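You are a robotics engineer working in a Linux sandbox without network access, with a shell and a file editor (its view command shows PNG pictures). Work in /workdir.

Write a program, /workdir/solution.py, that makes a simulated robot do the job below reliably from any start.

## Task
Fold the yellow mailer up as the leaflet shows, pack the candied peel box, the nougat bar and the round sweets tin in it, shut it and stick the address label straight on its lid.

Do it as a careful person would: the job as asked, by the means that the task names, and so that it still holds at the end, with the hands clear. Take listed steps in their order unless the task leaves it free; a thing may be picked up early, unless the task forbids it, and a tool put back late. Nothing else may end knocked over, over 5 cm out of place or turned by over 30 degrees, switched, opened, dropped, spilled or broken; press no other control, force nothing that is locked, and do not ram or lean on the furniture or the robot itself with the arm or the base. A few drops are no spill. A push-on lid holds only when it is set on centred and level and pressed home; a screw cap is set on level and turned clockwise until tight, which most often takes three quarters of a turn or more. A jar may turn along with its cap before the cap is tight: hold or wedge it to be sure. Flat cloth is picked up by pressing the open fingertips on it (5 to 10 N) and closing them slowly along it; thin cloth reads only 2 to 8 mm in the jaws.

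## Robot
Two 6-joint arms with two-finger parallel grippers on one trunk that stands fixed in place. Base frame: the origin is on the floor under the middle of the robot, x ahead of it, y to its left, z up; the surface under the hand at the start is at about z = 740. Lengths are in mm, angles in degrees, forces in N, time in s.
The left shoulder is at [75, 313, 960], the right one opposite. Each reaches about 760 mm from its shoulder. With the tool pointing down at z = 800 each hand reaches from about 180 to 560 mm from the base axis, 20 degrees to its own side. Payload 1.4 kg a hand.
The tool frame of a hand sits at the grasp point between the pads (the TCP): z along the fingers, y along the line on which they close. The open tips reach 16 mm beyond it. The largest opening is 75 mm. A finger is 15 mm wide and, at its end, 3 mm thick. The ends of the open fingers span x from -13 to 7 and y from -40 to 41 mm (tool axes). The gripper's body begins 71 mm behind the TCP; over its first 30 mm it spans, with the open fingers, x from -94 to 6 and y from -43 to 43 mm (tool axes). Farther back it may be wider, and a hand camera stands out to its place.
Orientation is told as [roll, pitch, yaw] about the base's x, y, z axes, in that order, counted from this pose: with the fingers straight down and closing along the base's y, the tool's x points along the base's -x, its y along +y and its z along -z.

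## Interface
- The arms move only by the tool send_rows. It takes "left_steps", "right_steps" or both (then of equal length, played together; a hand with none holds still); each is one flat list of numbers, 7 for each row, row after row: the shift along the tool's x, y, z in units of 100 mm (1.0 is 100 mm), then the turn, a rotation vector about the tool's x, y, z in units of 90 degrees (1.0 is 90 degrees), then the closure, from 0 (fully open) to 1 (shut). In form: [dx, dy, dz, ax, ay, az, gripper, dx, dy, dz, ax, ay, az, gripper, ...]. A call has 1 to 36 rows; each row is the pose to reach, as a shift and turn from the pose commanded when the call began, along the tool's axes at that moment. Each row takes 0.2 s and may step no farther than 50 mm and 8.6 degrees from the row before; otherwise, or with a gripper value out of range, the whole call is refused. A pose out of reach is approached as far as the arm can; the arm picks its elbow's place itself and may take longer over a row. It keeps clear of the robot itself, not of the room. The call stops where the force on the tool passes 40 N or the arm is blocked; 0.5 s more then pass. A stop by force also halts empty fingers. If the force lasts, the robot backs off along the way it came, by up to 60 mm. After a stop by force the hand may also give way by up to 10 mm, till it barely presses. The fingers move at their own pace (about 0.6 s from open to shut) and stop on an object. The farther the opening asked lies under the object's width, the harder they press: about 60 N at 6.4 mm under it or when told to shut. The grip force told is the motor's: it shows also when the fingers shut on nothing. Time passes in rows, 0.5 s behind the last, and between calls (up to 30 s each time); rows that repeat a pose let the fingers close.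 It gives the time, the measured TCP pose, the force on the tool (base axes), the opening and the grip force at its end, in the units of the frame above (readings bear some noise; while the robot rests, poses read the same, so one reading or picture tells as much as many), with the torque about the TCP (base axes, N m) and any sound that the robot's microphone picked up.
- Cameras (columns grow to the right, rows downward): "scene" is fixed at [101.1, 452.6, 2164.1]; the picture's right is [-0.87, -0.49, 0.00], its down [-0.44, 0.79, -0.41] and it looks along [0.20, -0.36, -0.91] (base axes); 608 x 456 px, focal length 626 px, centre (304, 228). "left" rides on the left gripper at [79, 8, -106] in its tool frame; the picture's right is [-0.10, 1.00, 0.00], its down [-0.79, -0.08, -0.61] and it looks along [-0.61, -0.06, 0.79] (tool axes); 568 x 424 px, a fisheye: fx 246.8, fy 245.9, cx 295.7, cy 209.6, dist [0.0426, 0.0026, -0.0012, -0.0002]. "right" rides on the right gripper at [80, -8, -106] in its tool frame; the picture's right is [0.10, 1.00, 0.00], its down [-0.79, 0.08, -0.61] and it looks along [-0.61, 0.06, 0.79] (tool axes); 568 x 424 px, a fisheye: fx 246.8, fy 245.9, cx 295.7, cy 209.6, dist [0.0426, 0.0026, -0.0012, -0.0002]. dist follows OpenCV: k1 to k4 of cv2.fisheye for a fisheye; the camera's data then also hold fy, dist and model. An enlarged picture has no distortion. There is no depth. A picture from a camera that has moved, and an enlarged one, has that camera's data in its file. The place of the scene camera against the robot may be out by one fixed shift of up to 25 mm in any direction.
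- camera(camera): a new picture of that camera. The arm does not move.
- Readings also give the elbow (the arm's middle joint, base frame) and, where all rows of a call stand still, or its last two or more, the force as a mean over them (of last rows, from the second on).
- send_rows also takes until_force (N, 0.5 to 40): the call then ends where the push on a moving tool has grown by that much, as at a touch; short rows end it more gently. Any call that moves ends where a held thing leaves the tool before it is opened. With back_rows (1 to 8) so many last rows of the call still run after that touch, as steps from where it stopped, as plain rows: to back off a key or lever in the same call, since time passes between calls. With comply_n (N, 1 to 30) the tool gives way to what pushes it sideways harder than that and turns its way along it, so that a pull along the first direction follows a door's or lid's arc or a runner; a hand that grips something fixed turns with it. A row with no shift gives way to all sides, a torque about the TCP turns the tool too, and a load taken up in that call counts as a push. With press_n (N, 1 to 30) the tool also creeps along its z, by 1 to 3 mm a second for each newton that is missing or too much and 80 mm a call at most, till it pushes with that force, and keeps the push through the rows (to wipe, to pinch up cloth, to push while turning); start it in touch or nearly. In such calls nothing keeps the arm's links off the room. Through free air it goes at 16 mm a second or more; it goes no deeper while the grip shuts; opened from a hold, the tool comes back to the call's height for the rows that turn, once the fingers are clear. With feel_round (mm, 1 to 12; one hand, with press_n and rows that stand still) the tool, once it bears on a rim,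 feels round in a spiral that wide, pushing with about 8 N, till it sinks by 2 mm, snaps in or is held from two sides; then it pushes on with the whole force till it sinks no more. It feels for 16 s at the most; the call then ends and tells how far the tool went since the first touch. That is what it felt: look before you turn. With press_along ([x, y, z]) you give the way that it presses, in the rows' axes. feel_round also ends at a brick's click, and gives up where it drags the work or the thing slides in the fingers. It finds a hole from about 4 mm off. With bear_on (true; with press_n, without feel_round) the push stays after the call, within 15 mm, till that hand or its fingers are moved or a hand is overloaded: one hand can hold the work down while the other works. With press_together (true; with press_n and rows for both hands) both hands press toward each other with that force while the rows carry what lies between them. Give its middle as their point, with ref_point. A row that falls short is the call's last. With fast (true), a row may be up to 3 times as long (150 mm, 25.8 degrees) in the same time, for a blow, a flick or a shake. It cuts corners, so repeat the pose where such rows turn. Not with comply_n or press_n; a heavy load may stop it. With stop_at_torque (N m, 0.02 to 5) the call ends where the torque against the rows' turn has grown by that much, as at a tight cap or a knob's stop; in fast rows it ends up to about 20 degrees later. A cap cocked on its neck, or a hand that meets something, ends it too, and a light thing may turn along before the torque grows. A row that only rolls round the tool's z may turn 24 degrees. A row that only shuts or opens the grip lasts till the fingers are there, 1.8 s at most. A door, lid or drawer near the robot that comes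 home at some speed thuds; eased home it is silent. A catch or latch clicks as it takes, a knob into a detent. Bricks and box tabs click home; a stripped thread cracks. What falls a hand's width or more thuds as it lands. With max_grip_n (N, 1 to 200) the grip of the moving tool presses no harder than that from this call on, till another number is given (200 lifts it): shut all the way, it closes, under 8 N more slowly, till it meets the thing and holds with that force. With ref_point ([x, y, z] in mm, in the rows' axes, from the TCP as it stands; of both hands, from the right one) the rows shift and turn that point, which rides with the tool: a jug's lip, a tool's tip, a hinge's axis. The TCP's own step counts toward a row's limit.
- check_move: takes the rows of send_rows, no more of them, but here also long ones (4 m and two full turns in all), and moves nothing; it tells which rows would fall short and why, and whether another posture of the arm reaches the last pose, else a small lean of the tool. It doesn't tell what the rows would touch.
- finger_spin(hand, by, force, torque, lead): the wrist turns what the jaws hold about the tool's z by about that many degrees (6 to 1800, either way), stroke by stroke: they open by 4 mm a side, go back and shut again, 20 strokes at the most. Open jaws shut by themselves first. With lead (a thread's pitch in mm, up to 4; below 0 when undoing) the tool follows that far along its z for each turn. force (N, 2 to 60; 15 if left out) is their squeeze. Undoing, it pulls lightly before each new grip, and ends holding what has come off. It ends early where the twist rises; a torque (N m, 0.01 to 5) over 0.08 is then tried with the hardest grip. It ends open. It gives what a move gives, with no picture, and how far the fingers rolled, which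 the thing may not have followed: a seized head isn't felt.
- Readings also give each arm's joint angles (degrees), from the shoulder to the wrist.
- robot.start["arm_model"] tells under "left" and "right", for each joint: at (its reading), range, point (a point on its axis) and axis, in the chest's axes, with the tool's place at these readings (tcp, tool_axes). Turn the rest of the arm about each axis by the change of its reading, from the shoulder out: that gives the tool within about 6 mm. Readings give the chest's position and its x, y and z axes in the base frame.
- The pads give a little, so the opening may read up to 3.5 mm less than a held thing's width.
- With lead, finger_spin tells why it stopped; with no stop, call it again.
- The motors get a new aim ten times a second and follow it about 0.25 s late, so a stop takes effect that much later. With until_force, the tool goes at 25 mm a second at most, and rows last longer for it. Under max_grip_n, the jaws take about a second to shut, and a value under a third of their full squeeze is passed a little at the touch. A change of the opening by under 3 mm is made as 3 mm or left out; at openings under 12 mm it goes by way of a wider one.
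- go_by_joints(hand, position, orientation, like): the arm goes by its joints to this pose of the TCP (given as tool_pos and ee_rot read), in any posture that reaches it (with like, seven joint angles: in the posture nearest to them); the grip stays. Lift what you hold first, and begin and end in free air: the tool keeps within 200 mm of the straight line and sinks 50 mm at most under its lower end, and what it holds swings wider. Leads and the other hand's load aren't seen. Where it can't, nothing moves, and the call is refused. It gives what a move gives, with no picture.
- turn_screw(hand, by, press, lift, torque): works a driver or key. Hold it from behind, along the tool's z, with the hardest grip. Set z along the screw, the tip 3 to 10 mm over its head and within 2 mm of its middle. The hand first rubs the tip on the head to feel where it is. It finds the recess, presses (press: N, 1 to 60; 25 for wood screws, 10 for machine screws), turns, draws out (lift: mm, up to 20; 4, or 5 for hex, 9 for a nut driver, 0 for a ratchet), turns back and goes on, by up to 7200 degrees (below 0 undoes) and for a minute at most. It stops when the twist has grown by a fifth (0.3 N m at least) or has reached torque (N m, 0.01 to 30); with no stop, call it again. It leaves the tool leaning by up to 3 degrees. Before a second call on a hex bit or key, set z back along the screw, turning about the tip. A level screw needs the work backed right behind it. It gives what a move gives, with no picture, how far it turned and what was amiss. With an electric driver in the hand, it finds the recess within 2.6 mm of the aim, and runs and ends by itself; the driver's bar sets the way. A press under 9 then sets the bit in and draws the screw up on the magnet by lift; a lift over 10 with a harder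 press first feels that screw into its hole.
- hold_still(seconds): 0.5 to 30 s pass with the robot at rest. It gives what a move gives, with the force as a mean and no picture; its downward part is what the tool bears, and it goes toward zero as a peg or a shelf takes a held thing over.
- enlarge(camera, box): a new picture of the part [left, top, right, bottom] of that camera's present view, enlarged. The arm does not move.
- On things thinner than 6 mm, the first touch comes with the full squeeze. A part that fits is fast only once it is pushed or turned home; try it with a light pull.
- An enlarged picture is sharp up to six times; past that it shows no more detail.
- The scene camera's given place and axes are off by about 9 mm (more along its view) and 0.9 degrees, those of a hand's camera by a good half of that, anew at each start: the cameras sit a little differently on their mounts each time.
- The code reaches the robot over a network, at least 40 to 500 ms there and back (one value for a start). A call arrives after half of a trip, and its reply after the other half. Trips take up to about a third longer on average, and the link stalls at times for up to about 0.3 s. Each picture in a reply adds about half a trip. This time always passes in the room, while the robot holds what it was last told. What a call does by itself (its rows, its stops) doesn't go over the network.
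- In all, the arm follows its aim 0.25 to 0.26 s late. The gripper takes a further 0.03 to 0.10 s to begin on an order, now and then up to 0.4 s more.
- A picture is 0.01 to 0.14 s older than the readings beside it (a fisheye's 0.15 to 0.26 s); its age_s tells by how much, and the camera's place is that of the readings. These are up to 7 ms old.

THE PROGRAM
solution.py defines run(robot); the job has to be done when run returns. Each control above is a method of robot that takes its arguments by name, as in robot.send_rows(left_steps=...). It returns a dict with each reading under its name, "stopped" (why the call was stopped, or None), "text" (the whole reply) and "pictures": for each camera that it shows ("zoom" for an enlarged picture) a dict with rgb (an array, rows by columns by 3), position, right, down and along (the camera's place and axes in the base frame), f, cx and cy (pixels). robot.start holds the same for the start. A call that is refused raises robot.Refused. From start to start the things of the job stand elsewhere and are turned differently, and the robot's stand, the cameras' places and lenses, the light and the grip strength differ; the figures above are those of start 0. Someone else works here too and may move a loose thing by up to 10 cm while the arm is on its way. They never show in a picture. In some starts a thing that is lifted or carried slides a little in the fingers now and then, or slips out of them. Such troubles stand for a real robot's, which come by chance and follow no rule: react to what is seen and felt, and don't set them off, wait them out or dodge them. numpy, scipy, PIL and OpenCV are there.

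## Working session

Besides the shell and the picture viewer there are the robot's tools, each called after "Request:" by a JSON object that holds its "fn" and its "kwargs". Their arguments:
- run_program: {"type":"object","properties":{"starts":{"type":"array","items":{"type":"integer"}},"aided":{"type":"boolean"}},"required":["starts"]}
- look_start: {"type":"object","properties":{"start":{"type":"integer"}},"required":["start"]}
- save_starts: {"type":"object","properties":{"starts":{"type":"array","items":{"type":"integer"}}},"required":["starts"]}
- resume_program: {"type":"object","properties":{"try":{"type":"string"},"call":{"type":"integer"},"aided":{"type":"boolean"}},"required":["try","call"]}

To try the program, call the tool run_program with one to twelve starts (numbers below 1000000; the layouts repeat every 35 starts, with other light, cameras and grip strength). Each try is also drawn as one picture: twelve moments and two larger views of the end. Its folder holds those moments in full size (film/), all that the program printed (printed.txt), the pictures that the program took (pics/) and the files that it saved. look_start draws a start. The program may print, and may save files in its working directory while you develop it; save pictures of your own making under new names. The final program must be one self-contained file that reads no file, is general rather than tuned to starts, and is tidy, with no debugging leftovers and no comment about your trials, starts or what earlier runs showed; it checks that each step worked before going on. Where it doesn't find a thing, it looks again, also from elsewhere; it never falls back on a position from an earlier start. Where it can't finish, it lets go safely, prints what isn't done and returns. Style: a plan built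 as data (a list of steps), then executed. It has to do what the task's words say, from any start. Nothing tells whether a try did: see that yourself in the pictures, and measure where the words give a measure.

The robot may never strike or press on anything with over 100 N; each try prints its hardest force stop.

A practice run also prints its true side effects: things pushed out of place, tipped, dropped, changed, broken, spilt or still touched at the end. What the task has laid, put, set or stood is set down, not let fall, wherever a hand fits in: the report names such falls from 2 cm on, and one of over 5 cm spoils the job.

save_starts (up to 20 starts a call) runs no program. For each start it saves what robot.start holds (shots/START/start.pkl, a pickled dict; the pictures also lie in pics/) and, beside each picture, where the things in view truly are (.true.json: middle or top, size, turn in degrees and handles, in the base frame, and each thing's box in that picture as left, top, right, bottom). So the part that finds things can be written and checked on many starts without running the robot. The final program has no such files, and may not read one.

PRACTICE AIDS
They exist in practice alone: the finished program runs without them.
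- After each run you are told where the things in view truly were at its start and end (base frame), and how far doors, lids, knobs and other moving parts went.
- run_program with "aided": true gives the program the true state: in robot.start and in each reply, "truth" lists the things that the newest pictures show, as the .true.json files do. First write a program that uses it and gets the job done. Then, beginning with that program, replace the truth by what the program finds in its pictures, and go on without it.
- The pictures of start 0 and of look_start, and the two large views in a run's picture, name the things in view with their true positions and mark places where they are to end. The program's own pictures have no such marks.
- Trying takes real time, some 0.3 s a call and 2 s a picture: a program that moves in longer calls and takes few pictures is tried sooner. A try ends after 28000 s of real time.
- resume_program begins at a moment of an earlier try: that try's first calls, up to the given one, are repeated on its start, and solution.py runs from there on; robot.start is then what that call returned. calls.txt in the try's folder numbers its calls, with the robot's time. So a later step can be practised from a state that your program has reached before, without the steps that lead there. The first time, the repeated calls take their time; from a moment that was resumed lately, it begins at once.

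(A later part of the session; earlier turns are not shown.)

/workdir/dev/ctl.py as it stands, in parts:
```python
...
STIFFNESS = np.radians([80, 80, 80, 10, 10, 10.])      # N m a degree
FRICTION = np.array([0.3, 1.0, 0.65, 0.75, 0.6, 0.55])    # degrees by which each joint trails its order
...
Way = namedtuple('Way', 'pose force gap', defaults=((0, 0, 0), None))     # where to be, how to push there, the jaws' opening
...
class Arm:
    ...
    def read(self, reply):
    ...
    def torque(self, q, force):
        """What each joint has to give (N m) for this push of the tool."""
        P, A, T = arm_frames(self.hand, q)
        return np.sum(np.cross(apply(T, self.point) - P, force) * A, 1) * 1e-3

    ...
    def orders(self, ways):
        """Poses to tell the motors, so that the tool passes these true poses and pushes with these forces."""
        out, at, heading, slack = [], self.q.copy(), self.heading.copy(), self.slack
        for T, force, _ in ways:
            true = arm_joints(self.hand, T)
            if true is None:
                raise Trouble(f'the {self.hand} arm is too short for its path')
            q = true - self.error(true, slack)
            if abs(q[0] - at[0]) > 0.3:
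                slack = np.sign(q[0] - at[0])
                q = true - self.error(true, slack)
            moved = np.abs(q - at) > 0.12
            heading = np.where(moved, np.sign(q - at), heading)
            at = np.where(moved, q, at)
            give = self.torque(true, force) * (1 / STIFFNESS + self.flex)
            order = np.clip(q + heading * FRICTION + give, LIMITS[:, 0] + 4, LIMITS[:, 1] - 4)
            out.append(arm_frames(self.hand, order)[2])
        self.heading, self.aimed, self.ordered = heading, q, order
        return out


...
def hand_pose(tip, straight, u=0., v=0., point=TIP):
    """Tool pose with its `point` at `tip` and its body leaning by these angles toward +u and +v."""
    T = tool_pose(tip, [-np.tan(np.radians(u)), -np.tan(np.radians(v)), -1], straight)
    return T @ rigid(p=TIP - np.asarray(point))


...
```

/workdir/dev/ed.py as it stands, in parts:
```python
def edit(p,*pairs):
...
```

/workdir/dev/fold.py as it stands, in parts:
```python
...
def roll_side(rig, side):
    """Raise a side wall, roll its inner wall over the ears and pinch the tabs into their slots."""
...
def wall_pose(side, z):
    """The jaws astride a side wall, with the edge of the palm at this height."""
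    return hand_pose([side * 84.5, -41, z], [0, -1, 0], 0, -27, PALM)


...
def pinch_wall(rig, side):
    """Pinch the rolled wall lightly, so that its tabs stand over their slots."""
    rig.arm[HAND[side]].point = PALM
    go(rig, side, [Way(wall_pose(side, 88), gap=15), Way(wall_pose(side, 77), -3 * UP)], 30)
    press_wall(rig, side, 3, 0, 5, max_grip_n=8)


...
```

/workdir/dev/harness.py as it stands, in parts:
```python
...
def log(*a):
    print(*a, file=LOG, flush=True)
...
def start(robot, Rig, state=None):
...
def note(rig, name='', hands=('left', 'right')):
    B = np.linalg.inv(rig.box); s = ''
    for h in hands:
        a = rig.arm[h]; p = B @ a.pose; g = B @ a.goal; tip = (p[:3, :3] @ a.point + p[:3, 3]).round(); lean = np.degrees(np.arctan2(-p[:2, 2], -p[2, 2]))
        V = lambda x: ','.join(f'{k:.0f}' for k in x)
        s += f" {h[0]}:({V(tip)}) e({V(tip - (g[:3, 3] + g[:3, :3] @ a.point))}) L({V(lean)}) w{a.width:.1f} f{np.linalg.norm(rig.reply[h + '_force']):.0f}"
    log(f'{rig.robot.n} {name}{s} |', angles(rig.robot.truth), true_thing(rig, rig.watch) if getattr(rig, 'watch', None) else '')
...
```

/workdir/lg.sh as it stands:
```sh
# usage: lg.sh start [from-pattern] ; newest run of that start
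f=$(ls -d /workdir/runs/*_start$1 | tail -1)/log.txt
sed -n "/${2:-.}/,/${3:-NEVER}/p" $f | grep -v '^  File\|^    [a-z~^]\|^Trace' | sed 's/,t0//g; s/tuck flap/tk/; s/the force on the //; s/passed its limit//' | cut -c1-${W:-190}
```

View /workdir/runs/055_start12/film.png

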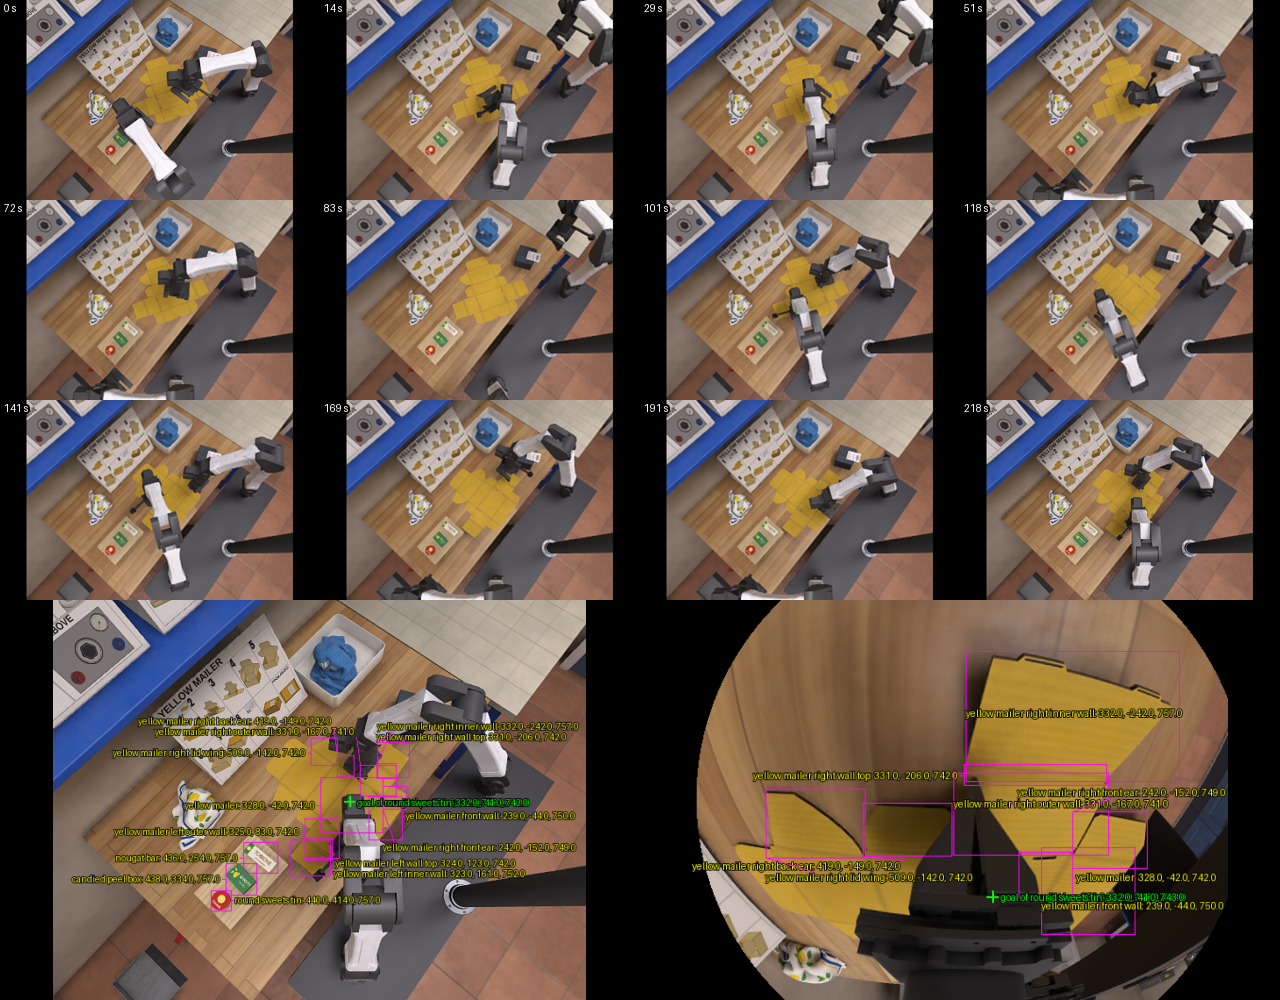

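```bash
cd /workdir && for r in 039 040 042; do echo "--- $r"; cat runs/${r}_start14/log.txt | sed 's/,t0//g; s/box=[^ ]*//; s/ r:([^|]*|/ |/' | cut -c1-150 | head -34; done; tail -2 runs/046_start14/log.txt | cut -c1-250
```

```text
--- 039
   !174 send_rows stopped in row 3 (left hand): the held thing left the tool; the commanded pose is now the measured one []
180 over l:(-83,-40,85) e(2,1,1) L(-0,-27) w13.3 f1 | B=80 F=82  lI=120 lO=90 lT=55 lbe=90 lfe=90
181 f8 g15 l:(-83,-41,77) e(2,0,0) L(-0,-26) w16.4 f14 | B=80 F=82  lI=118 lO=90 lT=58 lbe=90 lfe=90
182 f18 g15 l:(-82,-41,79) e(2,-0,2) L(-1,-27) w16.4 f17 | B=80 F=82  lI=114 lO=90 lT=62 lbe=90 lfe=90
183 f27 g15 l:(-83,-41,79) e(2,0,2) L(-1,-27) w16.4 f23 | B=80 F=82  lI=112 lO=90 lT=64 lbe=90 lfe=90
184 f27 g12 l:(-84,-41,79) e(0,-0,2) L(-0,-27) w12.5 f23 | B=81 F=82  lI=114 lO=90 lT=66 lbe=90 lfe=90
   !185 hold_still None ['heard: click, click']
185 dwell l:(-83,-41,77) e(2,-0,0) L(-0,-27) w12.1 f22 | B=82 F=84  lI=99 lO=90 lT=80 lbe=90 lfe=90
186 f33 g12 l:(-84,-42,74) e(0,-1,-3) L(-0,-26) w12.1 f27 | B=83 F=88  lI=95 lO=90 lT=86 lbe=89 lfe=90
187 dwell l:(-84,-42,74) e(0,-1,-3) L(-0,-27) w12.1 f27 | B=87 F=88  lI=90 lO=90 lT=90 lbe=90 lfe=90
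188 f2 g12 l:(-85,-42,75) e(-0,-1,-2) L(-0,-26) w12.1 f2 | B=87 F=88  lI=90 lO=90 lT=89 lbe=90 lfe=90
189 f2 g0 l:(-84,-42,75) e(0,-1,-2) L(-0,-26) w9.4 f1 | B=87 F=88  lI=91 lO=90 lT=89 lbe=90 lfe=90
==  call 189 t=534.1 B=87 F=88  lI=91 lO=90 lT=89 lbe=90 lfe=90
192 B upright | B=90 F=88  lI=91 lO=90 lT=89 lbe=90 lfe=90
193 off | B=90 F=88  lI=91 lO=90 lT=89 lbe=90 lfe=90 rI=20
197 F upright | B=90 F=90  lI=91 lO=90 lT=89 lbe=90 lfe=90
198 off | B=90 F=90  lI=91 lO=90 lT=89 lbe=90 lfe=90 rI=20
200 up l:(-87,-43,75) e(-2,-2,-2) L(1,-26) w9.4 f2 | B=90 F=90  lI=91 lO=90 lT=89 lbe=90 lfe=90 rI=20
==  call 200 t=562.2 B=90 F=90  lI=91 lO=90 lT=89 lbe=90 lfe=90 rI=20
201 f10 g0 l:(-86,-43,76) e(-2,-2,-1) L(0,-26) w9.4 f4 | B=90 F=90  lI=91 lO=90 lT=89 lbe=90 lfe=90 rI=20
202 f18 g0 l:(-85,-42,77) e(-0,-1,0) L(0,-27) w9.4 f16 | B=90 F=90  lI=91 lO=90 lT=89 lbe=90 lfe=90 rI=20
203 f27 g0 l:(-85,-43,76) e(-0,-2,-1) L(0,-26) w9.4 f23 | B=90 F=90  lI=91 lO=90 lT=90 lbe=90 lfe=90 rI=20
204 f33 g0 l:(-86,-43,74) e(-2,-2,-3) L(1,-26) w9.4 f27 | B=90 F=90  lI=90 lO=90 lT=91 lbe=90 lfe=90 rI=20
205 dwell l:(-86,-43,74) e(-2,-2,-3) L(1,-26) w9.4 f28 | B=90 F=90  lI=90 lO=90 lT=91 lbe=90 lfe=90 rI=20
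206 f33 g13 l:(-88,-44,73) e(-4,-3,-4) L(1,-26) w13.7 f29 | B=90 F=90  lI=86 lO=90 lT=94 lbe=90 lfe=90 rI=20
==  call 206 t=578.8 B=90 F=90  lI=86 lO=90 lT=94 lbe=90 lfe=90 rI=20
207 f2 g13 l:(-88,-44,74) e(-4,-3,-3) L(1,-26) w13.3 f2 | B=90 F=90  lI=86 lO=90 lT=93 lbe=90 lfe=90 rI=20
208 f0 g30 l:(-89,-43,74) e(-4,-2,-3) L(1,-26) w30.4 f2 | B=90 F=90  lI=86 lO=90 lT=93 lbe=90 lfe=90 rI=20
211 free l:(-89,-44,141) e(-4,-3,-9) L(2,-25) w30.4 f1 | B=90 F=90  lI=86 lO=90 lT=93 lbe=90 lfe=90 rI=20
==  call 211 t=586.7 B=90 F=90  lI=86 lO=90 lT=93 lbe=90 lfe=90 rI=20
--- 040
191 grip l:(-83,-41,76) e(2,-0,0) L(-1,-27) w8.6 f9 | B=87 F=88  lI=91 lO=90 lT=89 lfe=90
198 dragged l:(-85,-40,76) e(-0,1,0) L(0,-27) w8.6 f12 | B=87 F=88  lI=91 lO=90 lT=89 lfe=90 rI=20
199 SEE dragged (106, 225) 0.2s x=404.7 y=9.2 yaw=-90.6 F=90.9 B=86.6 rI=11.5 | B=87 F=88  lI=91 lO=90 lT=89 lfe=90 rI=20
205 ear 40 | F=89  lI=91 lO=90 lT=89 lfe=90 rI=20 rfe=38
206 ear 80 | F=89  lI=91 lO=90 lT=89 lfe=90 rI=20 rfe=71
207 ear 120 | B=88 F=89  lI=91 lO=90 lT=89 lfe=90 rfe=122
208 ear 158 | B=88 F=89  lI=91 lO=90 lT=89 lfe=90 rfe=162
209 ear top | B=88 F=89  lI=91 lO=90 lT=89 lfe=90 rfe=162
210 ear off | B=88 F=89  lI=91 lO=90 lT=89 lfe=90 rI=20
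216 ear 40 | F=89  lI=91 lO=90 lT=89 lfe=90 rI=20 rbe=46 rfe=92
217 ear 80 | F=89  lI=91 lO=90 lT=89 lfe=90 rI=20 rbe=75 rfe=92
218 ear 120 | B=88 F=89  lI=91 lO=90 lT=89 lfe=90 rbe=111 rfe=92
219 ear 158 | B=88 F=89  lI=91 lO=90 lT=89 lfe=90 rbe=147 rfe=92
220 ear top | B=88 F=89  lI=91 lO=90 lT=89 lfe=90 rbe=148 rfe=92
221 ear off | B=88 F=89  lI=91 lO=90 lT=89 lfe=90 rI=20
223 SEE ears (194, 276) 0.2s x=401.3 y=11.2 yaw=-88.2 F=87.3 B=85.8 rI=26.5 | B=88 F=89  lI=91 lO=90 lT=89 lfe=90 rbe=84 rfe=92
==  call 223 t=598.2 B=88 F=89  lI=91 lO=90 lT=89 lfe=90 rbe=84 rfe=92
227 roll | F=89  lI=91 lO=90 lT=89 lfe=90 rI=48 rO=52 rT=9.4 rfe=92
228 roll |  lI=91 lO=90 lT=90 lfe=90 rI=55 rO=90 rT=12 rbe=91 rfe=92
229 roll |  lI=91 lO=90 lT=90 lfe=90 rI=81 rO=90 rT=14 rbe=91 rfe=92
230 roll |  lI=91 lO=90 lT=90 lfe=90 rI=98 rO=90 rT=13 rbe=90 rfe=92
   !231 send_rows stopped in row 4 (right hand): the force on the tool passed its limit at 40 N (the readings are from after the stop); the commanded 
   !233 send_rows stopped in row 23 (right hand): the force on the tool passed its limit at 42 N (the readings are from after the stop); the commanded
Traceback (most recent call last):
  File "solution.py", line 15, in run
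    roll_side(rig,1); lock_side(rig,1); st.update(rO=90,rT=90,rI=90,F=90,B=90); save(rig)
                      ~~~~~~~~~^^^^^^^
  File "/workdir/dev/fold.py", line 263, in lock_side
    go(rig, side, [Way(wall_pose(side, 88), gap=15), press(8, 15)], 30)
    ~~^^^^^^^^^^^^^^^^^^^^^^^^^^^^^^^^^^^^^^^^^^^^^^^^^^^^^^^^^^^^^^^^^
  File "/workdir/dev/fold.py", line 15, in go
    rig.move(speed, settle, options, **{HAND[side]: placed(rig, ways)})
    ~~~~~~~~^^^^^^^^^^^^^^^^^^^^^^^^^^^^^^^^^^^^^^^^^^^^^^^^^^^^^^^^^^^
  File "/workdir/dev/ctl.py", line 161, in move
--- 042
227 roll | F=89  lI=91 lO=90 lT=89 lbe=90 lfe=90 rI=48 rO=52 rT=9.4
228 roll |  lI=91 lO=90 lT=89 lbe=90 lfe=90 rI=51 rO=81 rT=10 rbe=88 rfe=92
229 roll |  lI=91 lO=90 lT=89 lbe=90 lfe=90 rI=86 rO=89 rT=14 rbe=89 rfe=92
230 roll |  lI=91 lO=90 lT=89 lbe=90 lfe=90 rI=134 rO=89 rT=10 rbe=89 rfe=89
   !231 send_rows stopped in row 3 (right hand): the held thing left the tool; the commanded pose is now the measured one []
233 roll |  lI=91 lO=90 lT=89 lbe=90 lfe=90 rI=133 rO=90 rT=28 rbe=90 rfe=90
==  call 233 t=620.3  lI=91 lO=90 lT=89 lbe=90 lfe=90 rI=133 rO=90 rT=28 rbe=90 rfe=90
235 pinch |  lI=91 lO=90 lT=89 lbe=90 lfe=90 rI=121 rO=90 rT=58 rbe=90 rfe=90
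   !236 send_rows None ['heard: click, click']
236 press 28 |  lI=91 lO=90 lT=89 lbe=90 lfe=90 rI=100 rO=90 rT=81 rbe=90 rfe=90
237 press 28 |  lI=91 lO=90 lT=89 lbe=90 lfe=90 rI=97 rO=90 rT=83 rbe=90 rfe=90
==  call 238 t=634.2  lI=91 lO=90 lT=89 lbe=90 lfe=90 rI=97 rO=90 rT=83 rbe=90 rfe=90
247 SEE box (196, 292) 0.2s x=408.6 y=15.1 yaw=-88.5 lid=-0.5 tuck=-2.8 lW=3.8 rW=2.9 |  lO=90 lT=88 lfe=90
==  call 247 t=652.9  lO=90 lT=88 lfe=90
351 end l:(-455,-159,222) e(0,5,2) L(0,-0) w74.9 f2 r:(482,-186,222) e(-2,2,2) L(-0,-1) w0.0 f2 | box=408,24,-87,t0 lI=91 lO=90 lT=88 lfe=90
==  call 351 t=880.3 box=408,24,-87,t0 lI=91 lO=90 lT=88 lfe=90
```

```bash
cd /workdir && cp -r dev dev_ctx10_backup && cat >> dev/harness.py <<'EOF'
def find_state(robot, prefix):
    """The saved state of that run which belongs to the moment where this resumed try begins."""
    import re
    best = (9, None)
    for f in glob.glob(f'/workdir/runs/{prefix}*/log.txt'):
        for n, t in re.findall(r'^== .*call (\d+) t=([\d.]+)', open(f).read(), re.M):
            if abs(float(t) - robot.start['time_s']) < 8:
                old = pickle.load(open(f.replace('log.txt', f'state_{n}.pkl'), 'rb'))
                d = sum(np.abs(np.array(old.reply[h + '_joint angles']) - robot.start[h + '_joint angles']).sum() for h in ('left', 'right')) + abs(float(t) - robot.start['time_s'])
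                best = min(best, (d, (f.split('/')[-2], int(n))))
    return best[1]
EOF
cat > solution.py <<'EOF'
import sys; sys.path.insert(0,'/workdir/dev')
from steps import *
from harness import *
def wp(side, z, lean=0., du=0):
    return hand_pose([side * (84.5-du), -41, z], [0, -1, 0], -side * lean, -27, PALM)
def run(robot):
    st=('055_start1',188) if robot.start['time_s']<500 else ('055_start0',263)
    rig=start(robot,Rig,st); side=-1 if st[1]==188 else 1
    def p(force,gap,lean,rows,**o):
        go(rig, side, [Way(wp(side, 77, lean), -force * UP, gap)], 30, rows, **o); note(rig,f'f{force} g{gap} l{lean}',[HAND[side]])
    roll_side(rig,side); pinch_wall(rig,side)
    p(12,0,0,1)
    p(12,14,5,3)
    p(22,14,5,5)
    p(29,14,5,5)
    p(29,14,5,15)
    p(29,14,8,5)
    p(29,14,8,15)
    p(29,0,0,10,max_grip_n=3)
    p(29,0,0,15)
    p(32,14,4,15)
    p(3,14,0,3)
EOF
```

```text
(no output)
```

Request:
{"fn": "resume_program", "kwargs": {"try": "055_start1", "call": 188, "aided": true}}

```text
start 1: the program ran to its end; ended at 520 s after 24 calls; force stops 0; side effects: parcel is still touched; parcel flap is still touched; parcel left roll is still touched; picture: runs/056_start1/film.png
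truly, at the start (base frame, mm): yellow mailer middle [364.0, -58.0, 741.0], turned -70.0 degrees; candied peel box middle [401.0, 362.0, 757.0], turned -128.0 degrees; yellow mailer inside top [368.0, -56.0, 743.0], turned -70.0 degrees; nougat bar middle [467.0, 317.0, 757.0], turned -121.0 degrees; round sweets tin middle [335.0, 407.0, 757.0], turned -124.0 degrees; address label middle [409.0, -397.0, 815.0], turned -105.0 degrees; yellow mailer front wall middle [279.0, -88.0, 741.0], turned to 0.0 degrees (shut 90.0, open 0.0); yellow mailer right front ear middle [317.0, -190.0, 741.0], turned to -0.0 degrees (shut 90.0, open 0.0); yellow mailer right outer wall middle [407.0, -175.0, 741.0], turned to -0.0 degrees (shut 90.0, open 0.0); yellow mailer left front ear middle [243.0, 15.0, 741.0], turned to -0.0 degrees (shut 90.0, open 0.0); yellow mailer back wall middle [449.0, -27.0, 741.0], turned to -0.0 degrees (shut 90.0, open 0.0); yellow mailer right wall top middle [420.0, -213.0, 741.0], turned to 0.0 degrees (shut 90.0, open 0.0); yellow mailer left outer wall middle [322.0, 60.0, 741.0], turned to -0.0 degrees (shut 90.0, open 0.0); yellow mailer right back ear middle [485.0, -130.0, 741.0], turned to 0.0 degrees (shut 90.0, open 0.0); yellow mailer right inner wall middle [433.0, -250.0, 741.0], turned to 0.0 degrees (shut 90.0, open 0.0); yellow mailer left back ear middle [411.0, 75.0, 741.0], turned to 0.0 degrees (shut 90.0, open 0.0)
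truly, at the end (base frame, mm): yellow mailer middle [409.0, -45.0, 741.0], turned -88.0 degrees; candied peel box middle [401.0, 362.0, 757.0], turned -128.0 degrees; yellow mailer inside top [413.0, -45.0, 743.0], turned -88.0 degrees; nougat bar middle [467.0, 317.0, 757.0], turned -121.0 degrees; round sweets tin middle [335.0, 407.0, 757.0], turned -124.0 degrees; address label middle [409.0, -397.0, 815.0], turned -105.0 degrees; yellow mailer left inner wall middle [406.0, 37.0, 779.0], turned to 90.6 degrees (shut 90.0, open 0.0); yellow mailer left outer wall middle [406.0, 43.0, 778.0], turned to 89.6 degrees (shut 90.0, open 0.0); yellow mailer left front ear middle [375.0, 39.0, 778.0], turned to 89.5 degrees (shut 90.0, open 0.0); yellow mailer left back ear middle [438.0, 41.0, 778.0], turned to 89.5 degrees (shut 90.0, open 0.0); yellow mailer left wall top middle [406.0, 40.0, 815.0], turned to 89.7 degrees (shut 90.0, open 0.0); yellow mailer right outer wall middle [414.0, -170.0, 741.0], turned to 0.0 degrees (shut 90.0, open 0.0); yellow mailer right back ear middle [470.0, -152.0, 776.0], turned to -1.1 degrees (shut 90.0, open 0.0); yellow mailer right front ear middle [357.0, -156.0, 777.0], turned to -1.2 degrees (shut 90.0, open 0.0); yellow mailer back wall middle [465.0, -43.0, 778.0], turned to 86.8 degrees (shut 90.0, open 0.0); yellow mailer front wall middle [354.0, -47.0, 778.0], turned to 87.6 degrees (shut 90.0, open 0.0)
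truly, parts that move: yellow mailer front wall turns from 90 (shut) to 0 (open) degrees: 0 at the start, 0 to 138.1 on the way, 87.6 at the end; yellow mailer right front ear turns from 90 (shut) to 0 (open) degrees: -0 at the start, -4.5 to 1.4 on the way, -1.2 at the end; yellow mailer right outer wall turns from 90 (shut) to 0 (open) degrees: -0 at the start, -0.1 to 0.3 on the way, 0 at the end; yellow mailer left front ear turns from 90 (shut) to 0 (open) degrees: -0 at the start, -4.5 to 157.4 on the way, 89.5 at the end; yellow mailer back wall turns from 90 (shut) to 0 (open) degrees: -0 at the start, -0 to 137.7 on the way, 86.8 at the end; yellow mailer right wall top turns from 90 (shut) to 0 (open) degrees: 0 at the start, -0.3 to 1.7 on the way, 0.6 at the end; yellow mailer left outer wall turns from 90 (shut) to 0 (open) degrees: -0 at the start, -0 to 90.9 on the way, 89.6 at the end; yellow mailer right back ear turns from 90 (shut) to 0 (open) degrees: 0 at the start, -4.3 to 0.1 on the way, -1.1 at the end
```

```bash
cd /workdir; W=170 sh lg.sh 1 | sed 's/lbe=90 lfe=90//'
```

```text
193 roll l:(-141,-5,94) e(1,-1,3) L(-49,-30) w59.8 f3 | B=79 F=82 box=410,-46,-88 lI=36 lO=58 lT=9.4 lfe=89 
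194 roll l:(-83,-5,84) e(4,-1,5) L(-50,-30) w74.8 f4 | B=79 F=82 box=410,-46,-88 lI=38 lO=88 lT=9.6 lbe=89 lfe=89 
195 roll l:(-66,-4,61) e(2,-0,3) L(-31,-30) w66.8 f4 | B=78 F=82 box=410,-46,-88 lI=61 lO=91 lT=32 lbe=93 lfe=95 
196 roll l:(-74,-2,38) e(1,2,4) L(-6,-30) w39.2 f3 | B=78 F=82 box=410,-46,-88 lI=114 lO=89 lT=31 lbe=89 lfe=89 
   !197 send_rows stopped in row 3 (left hand): the held thing left the tool; the commanded pose is now the measured one []
199 roll l:(-79,-1,35) e(2,3,6) L(-1,-31) w23.0 f3 | B=78 F=82 box=410,-45,-88 lI=125 lO=90 lT=37  
201 press 3 0 l:(-84,-40,81) e(0,1,4) L(0,-28) w9.5 f9 | B=79 F=82 box=410,-45,-88 lI=122 lO=90 lT=57  
202 f12 g0 l0 l:(-82,-39,77) e(2,2,0) L(-0,-28) w9.5 f15 | B=79 F=82 box=410,-45,-88 lI=121 lO=90 lT=58  
203 f12 g14 l5 l:(-81,-39,77) e(4,2,-0) L(3,-27) w12.5 f12 | B=79 F=82 box=410,-45,-88 lI=121 lO=90 lT=58  
204 f22 g14 l5 l:(-79,-38,79) e(6,3,2) L(3,-28) w12.2 f15 | B=80 F=82 box=410,-45,-88 lI=120 lO=90 lT=59  
205 f29 g14 l5 l:(-79,-39,78) e(5,2,1) L(3,-28) w15.2 f23 | B=80 F=82 box=410,-45,-88 lI=115 lO=90 lT=62  
206 f29 g14 l5 l:(-79,-38,78) e(6,3,1) L(3,-28) w15.2 f23 | B=80 F=82 box=410,-45,-88 lI=112 lO=90 lT=65  
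207 f29 g14 l8 l:(-80,-41,73) e(4,-0,-4) L(6,-27) w15.5 f27 | B=81 F=82 box=410,-45,-88 lI=111 lO=90 lT=69  
208 f29 g14 l8 l:(-79,-38,77) e(6,3,0) L(6,-27) w15.2 f22 | B=82 F=82 box=410,-45,-88 lI=105 lO=90 lT=75  
209 f29 g0 l0 l:(-82,-39,76) e(2,2,-1) L(-0,-28) w9.2 f26 | B=82 F=82 box=409,-45,-88 lI=102 lO=90 lT=79 lbe=89 lfe=89 
210 f29 g0 l0 l:(-82,-40,76) e(2,1,-1) L(-0,-28) w9.2 f22 | B=82 F=82 box=409,-45,-88 lI=101 lO=90 lT=79 lbe=89 lfe=89 
   !211 send_rows None ['heard: click, click']
211 f32 g14 l4 l:(-82,-41,71) e(2,0,-6) L(3,-26) w14.2 f30 | B=83 F=83 box=409,-45,-88 lI=92 lO=90 lT=89 lbe=89 lfe=89 
212 f3 g14 l0 l:(-83,-40,74) e(2,1,-3) L(0,-27) w14.2 f5 | B=87 F=88 box=409,-45,-88 lI=91 lO=90 lT=90  
```

```bash
cd /workdir/dev && cat ed.py && python3 - <<'EOF'
from ed import edit
edit('ctl.py',
("""        out, at, heading, slack = [], self.q.copy(), self.heading.copy(), self.slack
""","""        out, at, heading, slack = [], self.aimed if np.linalg.norm(self.force) > 5 else self.q, self.heading, self.slack
"""),
("""            moved = np.abs(q - at) > 0.12
""","""            torque = self.torque(true, force)
            q = q + self.flex * torque
            moved = np.abs(q - at) > 0.12
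"""),
("""            give = self.torque(true, force) * (1 / STIFFNESS + self.flex)
            order = np.clip(q + heading * FRICTION + give, LIMITS[:, 0] + 4, LIMITS[:, 1] - 4)
""","""            order = np.clip(q + heading * FRICTION + torque / STIFFNESS, LIMITS[:, 0] + 4, LIMITS[:, 1] - 4)
"""))
EOF
cd ..; cat > solution.py <<'EOF'
import sys; sys.path.insert(0,'/workdir/dev')
from steps import *
from harness import *
def wp(side, z, lean=0., du=0):
    return hand_pose([side * (84.5-du), -41, z], [0, -1, 0], -side * lean, -27, PALM)
def run(robot):
    st=('055_start1',188) if robot.start['time_s']<500 else ('055_start0',263)
    rig=start(robot,Rig,st); side=-1 if st[1]==188 else 1
    def p(force,gap,lean,rows,**o):
        go(rig, side, [Way(wp(side, 77, lean), -force * UP, gap)], 30, rows, **o); note(rig,f'f{force} g{gap} l{lean} {rig.reply[HAND[side]+"_force"]}',[HAND[side]])
    roll_side(rig,side); pinch_wall(rig,side)
    p(12,0,0,1)
    p(14,14,8,3)
    p(24,14,8,3)
    p(28,14,8,3)
    p(28,14,8,8)
    p(31,14,8,3)
    p(31,14,8,8)
    p(31,14,8,8)
    p(28,14,3,15)
    p(3,14,0,3)
EOF
```

```text
def edit(p,*pairs):
    p='/workdir/dev/'+p; s=open(p).read()
    for a,b in pairs:
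        if isinstance(a,tuple):
            i=s.index(a[0]); j=s.index(a[1],i+1) if a[1] else len(s); s=s[:i]+b+s[j:]
        else:
            assert s.count(a)==1,(p,a,s.count(a)); s=s.replace(a,b)
    open(p,'w').write(s)
```

Request:
{"fn": "resume_program", "kwargs": {"try": "055_start1", "call": 188, "aided": true}}

```text
start 1: the program ran to its end; ended at 507 s after 21 calls; force stops 0; side effects: parcel is still touched; parcel left side is still touched; parcel flap is still touched; parcel left roll is still touched; picture: runs/057_start1/film.png
truly, at the start (base frame, mm): yellow mailer middle [364.0, -58.0, 741.0], turned -70.0 degrees; candied peel box middle [401.0, 362.0, 757.0], turned -128.0 degrees; yellow mailer inside top [368.0, -56.0, 743.0], turned -70.0 degrees; nougat bar middle [467.0, 317.0, 757.0], turned -121.0 degrees; round sweets tin middle [335.0, 407.0, 757.0], turned -124.0 degrees; address label middle [409.0, -397.0, 815.0], turned -105.0 degrees; yellow mailer front wall middle [279.0, -88.0, 741.0], turned to 0.0 degrees (shut 90.0, open 0.0); yellow mailer right front ear middle [317.0, -190.0, 741.0], turned to -0.0 degrees (shut 90.0, open 0.0); yellow mailer right outer wall middle [407.0, -175.0, 741.0], turned to -0.0 degrees (shut 90.0, open 0.0); yellow mailer left front ear middle [243.0, 15.0, 741.0], turned to -0.0 degrees (shut 90.0, open 0.0); yellow mailer back wall middle [449.0, -27.0, 741.0], turned to -0.0 degrees (shut 90.0, open 0.0); yellow mailer right wall top middle [420.0, -213.0, 741.0], turned to 0.0 degrees (shut 90.0, open 0.0); yellow mailer left outer wall middle [322.0, 60.0, 741.0], turned to -0.0 degrees (shut 90.0, open 0.0); yellow mailer right back ear middle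 [485.0, -130.0, 741.0], turned to 0.0 degrees (shut 90.0, open 0.0); yellow mailer right inner wall middle [433.0, -250.0, 741.0], turned to 0.0 degrees (shut 90.0, open 0.0); yellow mailer left back ear middle [411.0, 75.0, 741.0], turned to 0.0 degrees (shut 90.0, open 0.0)
truly, at the end (base frame, mm): yellow mailer middle [410.0, -45.0, 741.0], turned -88.0 degrees; candied peel box middle [401.0, 362.0, 757.0], turned -128.0 degrees; yellow mailer inside top [414.0, -45.0, 743.0], turned -88.0 degrees; nougat bar middle [467.0, 317.0, 757.0], turned -121.0 degrees; round sweets tin middle [335.0, 407.0, 757.0], turned -124.0 degrees; address label middle [409.0, -397.0, 815.0], turned -105.0 degrees; yellow mailer left outer wall middle [406.0, 43.0, 778.0], turned to 89.6 degrees (shut 90.0, open 0.0); yellow mailer left inner wall middle [407.0, 36.0, 780.0], turned to 98.9 degrees (shut 90.0, open 0.0); yellow mailer left front ear middle [374.0, 38.0, 778.0], turned to 89.5 degrees (shut 90.0, open 0.0); yellow mailer left back ear middle [441.0, 41.0, 779.0], turned to 89.6 degrees (shut 90.0, open 0.0); yellow mailer left wall top middle [406.0, 40.0, 815.0], turned to 80.4 degrees (shut 90.0, open 0.0); yellow mailer right outer wall middle [414.0, -170.0, 742.0], turned to 0.0 degrees (shut 90.0, open 0.0); yellow mailer right back ear middle [472.0, -152.0, 776.0], turned to -1.1 degrees (shut 90.0, open 0.0); yellow mailer right front ear middle [356.0, -156.0, 776.0], turned to -1.2 degrees (shut 90.0, open 0.0); yellow mailer back wall middle [468.0, -43.0, 778.0], turned to 82.5 degrees (shut 90.0, open 0.0); yellow mailer front wall middle [353.0, -48.0, 778.0], turned to 85.9 degrees (shut 90.0, open 0.0)
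truly, parts that move: yellow mailer front wall turns from 90 (shut) to 0 (open) degrees: 0 at the start, 0 to 85.9 on the way, 85.9 at the end; yellow mailer right front ear turns from 90 (shut) to 0 (open) degrees: -0 at the start, -1.2 to -0 on the way, -1.2 at the end; yellow mailer right outer wall turns from 90 (shut) to 0 (open) degrees: -0 at the start, -0 to -0 on the way, 0 at the end; yellow mailer left front ear turns from 90 (shut) to 0 (open) degrees: -0 at the start, -0 to 97.3 on the way, 89.5 at the end; yellow mailer back wall turns from 90 (shut) to 0 (open) degrees: -0 at the start, -0 to 82.5 on the way, 82.5 at the end; yellow mailer right wall top turns from 90 (shut) to 0 (open) degrees: 0 at the start, 0 to 0.6 on the way, 0.6 at the end; yellow mailer left outer wall turns from 90 (shut) to 0 (open) degrees: -0 at the start, -0 to 91.2 on the way, 89.6 at the end; yellow mailer right back ear turns from 90 (shut) to 0 (open) degrees: 0 at the start, -1.1 to 0 on the way, -1.1 at the end
```

```bash
cd /workdir; W=170 sh lg.sh 1 'press 3' | sed 's/lbe=90 lfe=90//'
```

```text
199 press 3 0 l:(-85,-39,81) e(-1,2,4) L(-0,-27) w9.5 f7 | B=79 F=82 box=410,-46,-88 lI=122 lO=90 lT=57  
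200 f12 g0 l0 [0.2, 1.6, 14.1] l:(-83,-39,77) e(1,2,0) L(0,-28) w9.5 f14 | B=79 F=82 box=410,-46,-88 lI=121 lO=90 lT=58  
201 f14 g14 l8 [-1.1, 2.3, 14.2] l:(-78,-39,77) e(6,2,-0) L(5,-27) w12.8 f14 | B=79 F=82 box=410,-46,-88 lI=120 lO=90 lT=59  
202 f24 g14 l8 [1.0, 0.3, 25.6] l:(-79,-40,77) e(5,1,0) L(6,-27) w13.0 f26 | B=80 F=82 box=410,-46,-88 lI=119 lO=90 lT=60  
203 f28 g14 l8 [2.6, -0.4, 26.7] l:(-79,-40,74) e(5,1,-3) L(6,-26) w13.0 f27 | B=80 F=82 box=410,-46,-88 lI=118 lO=90 lT=61  
204 f28 g14 l8 [1.5, -0.2, 28.5] l:(-79,-40,74) e(5,1,-3) L(6,-26) w12.8 f29 | B=80 F=82 box=410,-46,-88 lI=116 lO=90 lT=64  
205 f31 g14 l8 [1.7, -0.2, 30.3] l:(-78,-40,74) e(6,1,-3) L(6,-26) w12.8 f30 | B=81 F=82 box=410,-46,-88 lI=114 lO=90 lT=66  
206 f31 g14 l8 [1.8, -2.0, 29.3] l:(-78,-40,73) e(6,1,-4) L(6,-26) w12.5 f29 | B=81 F=82 box=410,-46,-88 lI=111 lO=90 lT=69  
207 f31 g14 l8 [2.2, -1.1, 28.8] l:(-78,-40,73) e(6,1,-4) L(6,-27) w12.5 f29 | B=82 F=82 box=410,-46,-88 lI=108 lO=90 lT=72  
208 f28 g14 l3 [1.6, -5.5, 23.8] l:(-78,-39,76) e(6,2,-1) L(2,-28) w14.8 f24 | B=82 F=82 box=410,-45,-88 lI=100 lO=90 lT=80 lbe=89 lfe=89 
   !209 send_rows None ['heard: click, click']
209 f3 g14 l0 [1.3, -2.5, 0.7] l:(-82,-40,75) e(2,1,-2) L(-0,-28) w15.0 f3 | B=82 F=86 box=410,-45,-88 lI=99 lO=90 lT=80  
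```

```bash
cd /workdir && grep -h 'pinch\|press' runs/042_start14/log.txt | cut -c1-200; cat runs/041_start14/log.txt | sed 's/,t0//g; s/box=[^ ]*//; s/ l:([^r]*r:/ r:/; s/l[IOT]=[0-9]* //g; s/[lr][fb]e=[0-9]*//g' | cut -c1-130 | sed -n '6,30p'; cat runs/037_start14/log.txt | sed 's/,t0//g; s/box=[^ ]*//; s/ r:([^|]*|/ |/; s/[lr][fb]e=[0-9]*//g' | cut -c1-130 | head -20
```

```text
235 pinch r:(83,-39,78) e(-1,2,1) L(0,-28) w9.4 f3 | box=408,16,-88,t0 lI=91 lO=90 lT=89 lbe=90 lfe=90 rI=121 rO=90 rT=58 rbe=90 rfe=90
236 press 28 r:(81,-38,73) e(-3,3,-4) L(0,-27) w9.4 f25 | box=408,16,-88,t0 lI=91 lO=90 lT=89 lbe=90 lfe=90 rI=100 rO=90 rT=81 rbe=90 rfe=90
237 press 28 r:(81,-38,73) e(-3,3,-4) L(0,-27) w9.4 f26 | box=408,16,-88,t0 lI=91 lO=90 lT=89 lbe=90 lfe=90 rI=97 rO=90 rT=83 rbe=90 rfe=90
233 roll r:(77,-1,35) e(-4,3,6) L(1,-30) w21.8 f5 | F=89   rI=132 rO=90 rT=30  
   !234 send_rows stopped in row 4 (right hand): the held thing left the tool; the commanded pose is now the measured one []
238 press 30 r:(80,-43,74) e(-4,-2,-3) L(1,-27) w10.9 f32 | F=89   rI=109 rO=90 rT=69  
239 press 30 r:(80,-43,74) e(-4,-2,-3) L(1,-27) w10.5 f33 | F=89   rI=110 rO=90 rT=69  
240 press 30 r:(80,-43,74) e(-4,-2,-3) L(1,-27) w10.5 f32 | F=89   rI=110 rO=90 rT=69  
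242 press 33 r:(80,-42,76) e(-4,-1,-1) L(1,-27) w10.1 f29 | F=89   rI=110 rO=90 rT=69  
243 press 33 r:(79,-42,76) e(-6,-1,-1) L(1,-27) w12.9 f28 | F=89   rI=109 rO=90 rT=70  
244 press 33 r:(79,-42,76) e(-6,-1,-1) L(1,-27) w12.9 f28 | F=89   rI=109 rO=90 rT=70  
246 press 35 r:(79,-43,75) e(-6,-2,-2) L(1,-27) w12.9 f29 | F=89   rI=109 rO=90 rT=70  
247 press 35 r:(79,-43,75) e(-6,-2,-2) L(1,-27) w12.9 f29 | F=89   rI=109 rO=90 rT=70  
248 press 35 r:(79,-43,75) e(-6,-2,-2) L(1,-27) w13.3 f28 | F=89   rI=109 rO=90 rT=70  
Traceback (most recent call last):
  File "solution.py", line 8, in run
    roll_side(rig,1); lock_side(rig,1); st.update(rO=90,rT=90,rI=90,F=90,B=90); save(rig)
                      ~~~~~~~~~^^^^^^^
  File "/workdir/dev/fold.py", line 271, in lock_side
    raise Trouble('the tabs of a side wall did not click into the base')
ctl.Trouble: the tabs of a side wall did not click into the base

186 f22 g13 s0 l:(-81,-0,11) e(2,-3,-1) L(-1,-30) w12.5 f26 | B=81 F=82  lI=111 lO=90 lT=66  
187 f22 g17 s0 l:(-78,1,16) e(5,-2,4) L(-1,-30) w16.4 f21 | B=81 F=82  lI=105 lO=90 lT=69  
188 f28 g17 s0 l:(-78,1,13) e(5,-2,1) L(-1,-30) w16.4 f26 | B=81 F=82  lI=104 lO=90 lT=70  
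189 f28 g17 s5 l:(-78,2,16) e(5,-1,4) L(-1,-30) w16.8 f27 | B=81 F=82  lI=102 lO=90 lT=71  
190 f28 g21 s9 l:(-76,2,17) e(7,-1,5) L(-2,-31) w21.4 f26 | B=81 F=82  lI=97 lO=89 lT=73  
   !191 send_rows stopped in row 4 (left hand): the held thing left the tool; the commanded pose is now the measured one []
   !193 send_rows None ["left hand out of reach, approached as far as the arm can: row 8 (row 8: the arm would meet the robot's bo
193 f28 g21 s-5 l:(-86,-10,0) e(0,0,-0) L(-0,-28) w20.3 f33 | B=81 F=82  lI=94 lO=89 lT=77  
   !194 send_rows None ["left hand out of reach, approached as far as the arm can: row 1 (row 1: the arm would meet the robot's bo
194 f28 g17 s0 l:(-86,-10,0) e(0,0,-0) L(-0,-28) w20.3 f33 | B=81 F=82  lI=94 lO=89 lT=77  
   !195 send_rows None ["left hand out of reach, approached as far as the arm can: row 1 (row 1: the arm would meet the robot's bo
195 pinch20 l:(-86,-10,0) e(0,0,-0) L(-0,-28) w19.1 f35 | B=81 F=82  lI=94 lO=89 lT=76  
   !196 send_rows None ["left hand out of reach, approached as far as the arm can: row 1 (row 1: the arm would meet the robot's bo
196 pinch l:(-91,-11,1) e(-0,-0,0) L(1,-27) w8.6 f33 | B=82 F=82  lI=110 lO=90 lT=70  
==  call 196 t=527.6 B=82 F=82  lI=110 lO=90 lT=70  
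199 open l:(-81,-11,5) e(2,-14,-19) L(-1,-26) w35.1 f23 | B=82 F=82  lI=109 lO=90 lT=70  
==  call 199 t=530.3 B=82 F=82  lI=109 lO=90 lT=70  
```

```bash
cd /workdir; python3 - <<'EOF'
s=open('solution.py').read()
s=s[:s.index('    roll_side(rig,side)')]+'''    roll_side(rig,side)
    rig.arm[HAND[side]].point = PALM
    go(rig, side, [Way(wall_pose(side, 88), gap=15), Way(wall_pose(side, 77), -3 * UP)], 30)
    p(3,0,0,5,max_grip_n=3)
    p(3,0,0,5)
    p(20,0,0,3)
    p(30,0,0,3)
    p(30,0,0,5)
    p(34,0,0,5)
    p(34,0,0,8)
    p(34,13,0,5)
    p(34,13,0,8)
    p(3,13,0,3)
'''
open('solution.py','w').write(s)
EOF
```

```text
(no output)
```

Request:
{"fn": "resume_program", "kwargs": {"try": "055_start1", "call": 188, "aided": true}}

```text
start 1: the program ran to its end; ended at 508 s after 22 calls; force stops 0; side effects: parcel is still touched; parcel left side is still touched; parcel left inner is still touched; parcel left roll is still touched; picture: runs/058_start1/film.png
truly, at the start (base frame, mm): yellow mailer middle [364.0, -58.0, 741.0], turned -70.0 degrees; candied peel box middle [401.0, 362.0, 757.0], turned -128.0 degrees; yellow mailer inside top [368.0, -56.0, 743.0], turned -70.0 degrees; nougat bar middle [467.0, 317.0, 757.0], turned -121.0 degrees; round sweets tin middle [335.0, 407.0, 757.0], turned -124.0 degrees; address label middle [409.0, -397.0, 815.0], turned -105.0 degrees; yellow mailer front wall middle [279.0, -88.0, 741.0], turned to 0.0 degrees (shut 90.0, open 0.0); yellow mailer right front ear middle [317.0, -190.0, 741.0], turned to -0.0 degrees (shut 90.0, open 0.0); yellow mailer right outer wall middle [407.0, -175.0, 741.0], turned to -0.0 degrees (shut 90.0, open 0.0); yellow mailer left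 front ear middle [243.0, 15.0, 741.0], turned to -0.0 degrees (shut 90.0, open 0.0); yellow mailer back wall middle [449.0, -27.0, 741.0], turned to -0.0 degrees (shut 90.0, open 0.0); yellow mailer right wall top middle [420.0, -213.0, 741.0], turned to 0.0 degrees (shut 90.0, open 0.0); yellow mailer left outer wall middle [322.0, 60.0, 741.0], turned to -0.0 degrees (shut 90.0, open 0.0); yellow mailer right back ear middle [485.0, -130.0, 741.0], turned to 0.0 degrees (shut 90.0, open 0.0); yellow mailer right inner wall middle [433.0, -250.0, 741.0], turned to 0.0 degrees (shut 90.0, open 0.0); yellow mailer left back ear middle [411.0, 75.0, 741.0], turned to 0.0 degrees (shut 90.0, open 0.0)
truly, at the end (base frame, mm): yellow mailer middle [410.0, -45.0, 741.0], turned -88.0 degrees; candied peel box middle [401.0, 362.0, 757.0], turned -128.0 degrees; yellow mailer inside top [414.0, -45.0, 743.0], turned -88.0 degrees; nougat bar middle [467.0, 317.0, 757.0], turned -121.0 degrees; round sweets tin middle [335.0, 407.0, 757.0], turned -124.0 degrees; address label middle [409.0, -397.0, 815.0], turned -105.0 degrees; yellow mailer left outer wall middle [406.0, 43.0, 778.0], turned to 89.7 degrees (shut 90.0, open 0.0); yellow mailer left inner wall middle [407.0, 35.0, 781.0], turned to 107.4 degrees (shut 90.0, open 0.0); yellow mailer left front ear middle [372.0, 38.0, 780.0], turned to 89.5 degrees (shut 90.0, open 0.0); yellow mailer left back ear middle [442.0, 41.0, 780.0], turned to 89.6 degrees (shut 90.0, open 0.0); yellow mailer left wall top middle [406.0, 40.0, 816.0], turned to 69.3 degrees (shut 90.0, open 0.0); yellow mailer right outer wall middle [414.0, -170.0, 741.0], turned to 0.0 degrees (shut 90.0, open 0.0); yellow mailer right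 back ear middle [473.0, -152.0, 776.0], turned to -1.1 degrees (shut 90.0, open 0.0); yellow mailer right front ear middle [354.0, -156.0, 776.0], turned to -1.2 degrees (shut 90.0, open 0.0); yellow mailer back wall middle [469.0, -43.0, 778.0], turned to 80.9 degrees (shut 90.0, open 0.0); yellow mailer front wall middle [351.0, -48.0, 777.0], turned to 82.2 degrees (shut 90.0, open 0.0)
truly, parts that move: yellow mailer front wall turns from 90 (shut) to 0 (open) degrees: 0 at the start, 0 to 82.3 on the way, 82.2 at the end; yellow mailer right front ear turns from 90 (shut) to 0 (open) degrees: -0 at the start, -1.2 to -0 on the way, -1.2 at the end; yellow mailer right outer wall turns from 90 (shut) to 0 (open) degrees: -0 at the start, -0 to -0 on the way, 0 at the end; yellow mailer left front ear turns from 90 (shut) to 0 (open) degrees: -0 at the start, -0 to 95.3 on the way, 89.5 at the end; yellow mailer back wall turns from 90 (shut) to 0 (open) degrees: -0 at the start, -0 to 80.9 on the way, 80.9 at the end; yellow mailer right wall top turns from 90 (shut) to 0 (open) degrees: 0 at the start, 0 to 0.6 on the way, 0.6 at the end; yellow mailer left outer wall turns from 90 (shut) to 0 (open) degrees: -0 at the start, -0 to 90.9 on the way, 89.7 at the end; yellow mailer right back ear turns from 90 (shut) to 0 (open) degrees: 0 at the start, -1.1 to 0 on the way, -1.1 at the end
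```

```bash
cd /workdir; W=170 sh lg.sh 1 ' f3 g' | sed 's/lbe=90 lfe=90//; s/box=[^ ]*//'
```

```text
201 f3 g0 l0 [0.3, -0.2, 4.2] l:(-82,-40,79) e(2,1,2) L(-0,-28) w15.0 f4 | B=79 F=82  lI=121 lO=90 lT=53  
202 f3 g0 l0 [-0.8, 0.6, 4.2] l:(-83,-41,77) e(1,-0,0) L(0,-28) w11.5 f4 | B=79 F=82  lI=121 lO=90 lT=56  
203 f20 g0 l0 [-0.8, -0.3, 21.6] l:(-82,-40,78) e(2,1,1) L(-0,-28) w11.5 f22 | B=79 F=82  lI=120 lO=90 lT=57  
204 f30 g0 l0 [-1.2, -1.2, 31.1] l:(-84,-42,74) e(0,-1,-3) L(0,-27) w9.0 f31 | B=80 F=82  lI=120 lO=90 lT=60  
205 f30 g0 l0 [0.2, -1.8, 29.8] l:(-84,-42,74) e(0,-1,-3) L(0,-27) w9.0 f30 | B=80 F=82  lI=119 lO=90 lT=60  
206 f34 g0 l0 [0.8, -4.1, 30.9] l:(-83,-41,74) e(1,-0,-3) L(-0,-27) w9.0 f31 | B=80 F=82  lI=118 lO=90 lT=61  
207 f34 g0 l0 [2.1, -3.3, 32.4] l:(-83,-41,74) e(1,-0,-3) L(-0,-27) w9.0 f33 | B=80 F=82  lI=117 lO=90 lT=62  
208 f34 g13 l0 [0.1, -2.4, 30.9] l:(-82,-41,73) e(2,-0,-4) L(-0,-27) w13.0 f31 | B=80 F=82  lI=107 lO=90 lT=70  
209 f34 g13 l0 [1.3, -1.8, 32.0] l:(-82,-41,73) e(2,-0,-4) L(-0,-27) w13.0 f32 | B=81 F=82  lI=107 lO=90 lT=70  
210 f3 g13 l0 [-0.6, -0.6, 3.2] l:(-83,-40,76) e(1,1,-1) L(-0,-27) w13.0 f3 | B=81 F=82  lI=107 lO=90 lT=69  
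```

```bash
cd /workdir; python3 - <<'EOF'
s=open('solution.py').read()
s=s[:s.index('    roll_side(rig,side)')]+'''    roll_side(rig,side); pinch_wall(rig,side)
    p(22,0,0,1)
    p(22,20,9,2,max_grip_n=200)
    p(31,20,9,3)
    p(31,20,9,5)
    p(31,20,9,8)
    p(31,20,12,5)
    p(31,20,12,8)
    p(31,20,2,5)
    p(31,20,2,15)
    p(3,20,0,3)
'''
open('solution.py','w').write(s)
EOF
```

```text
(no output)
```

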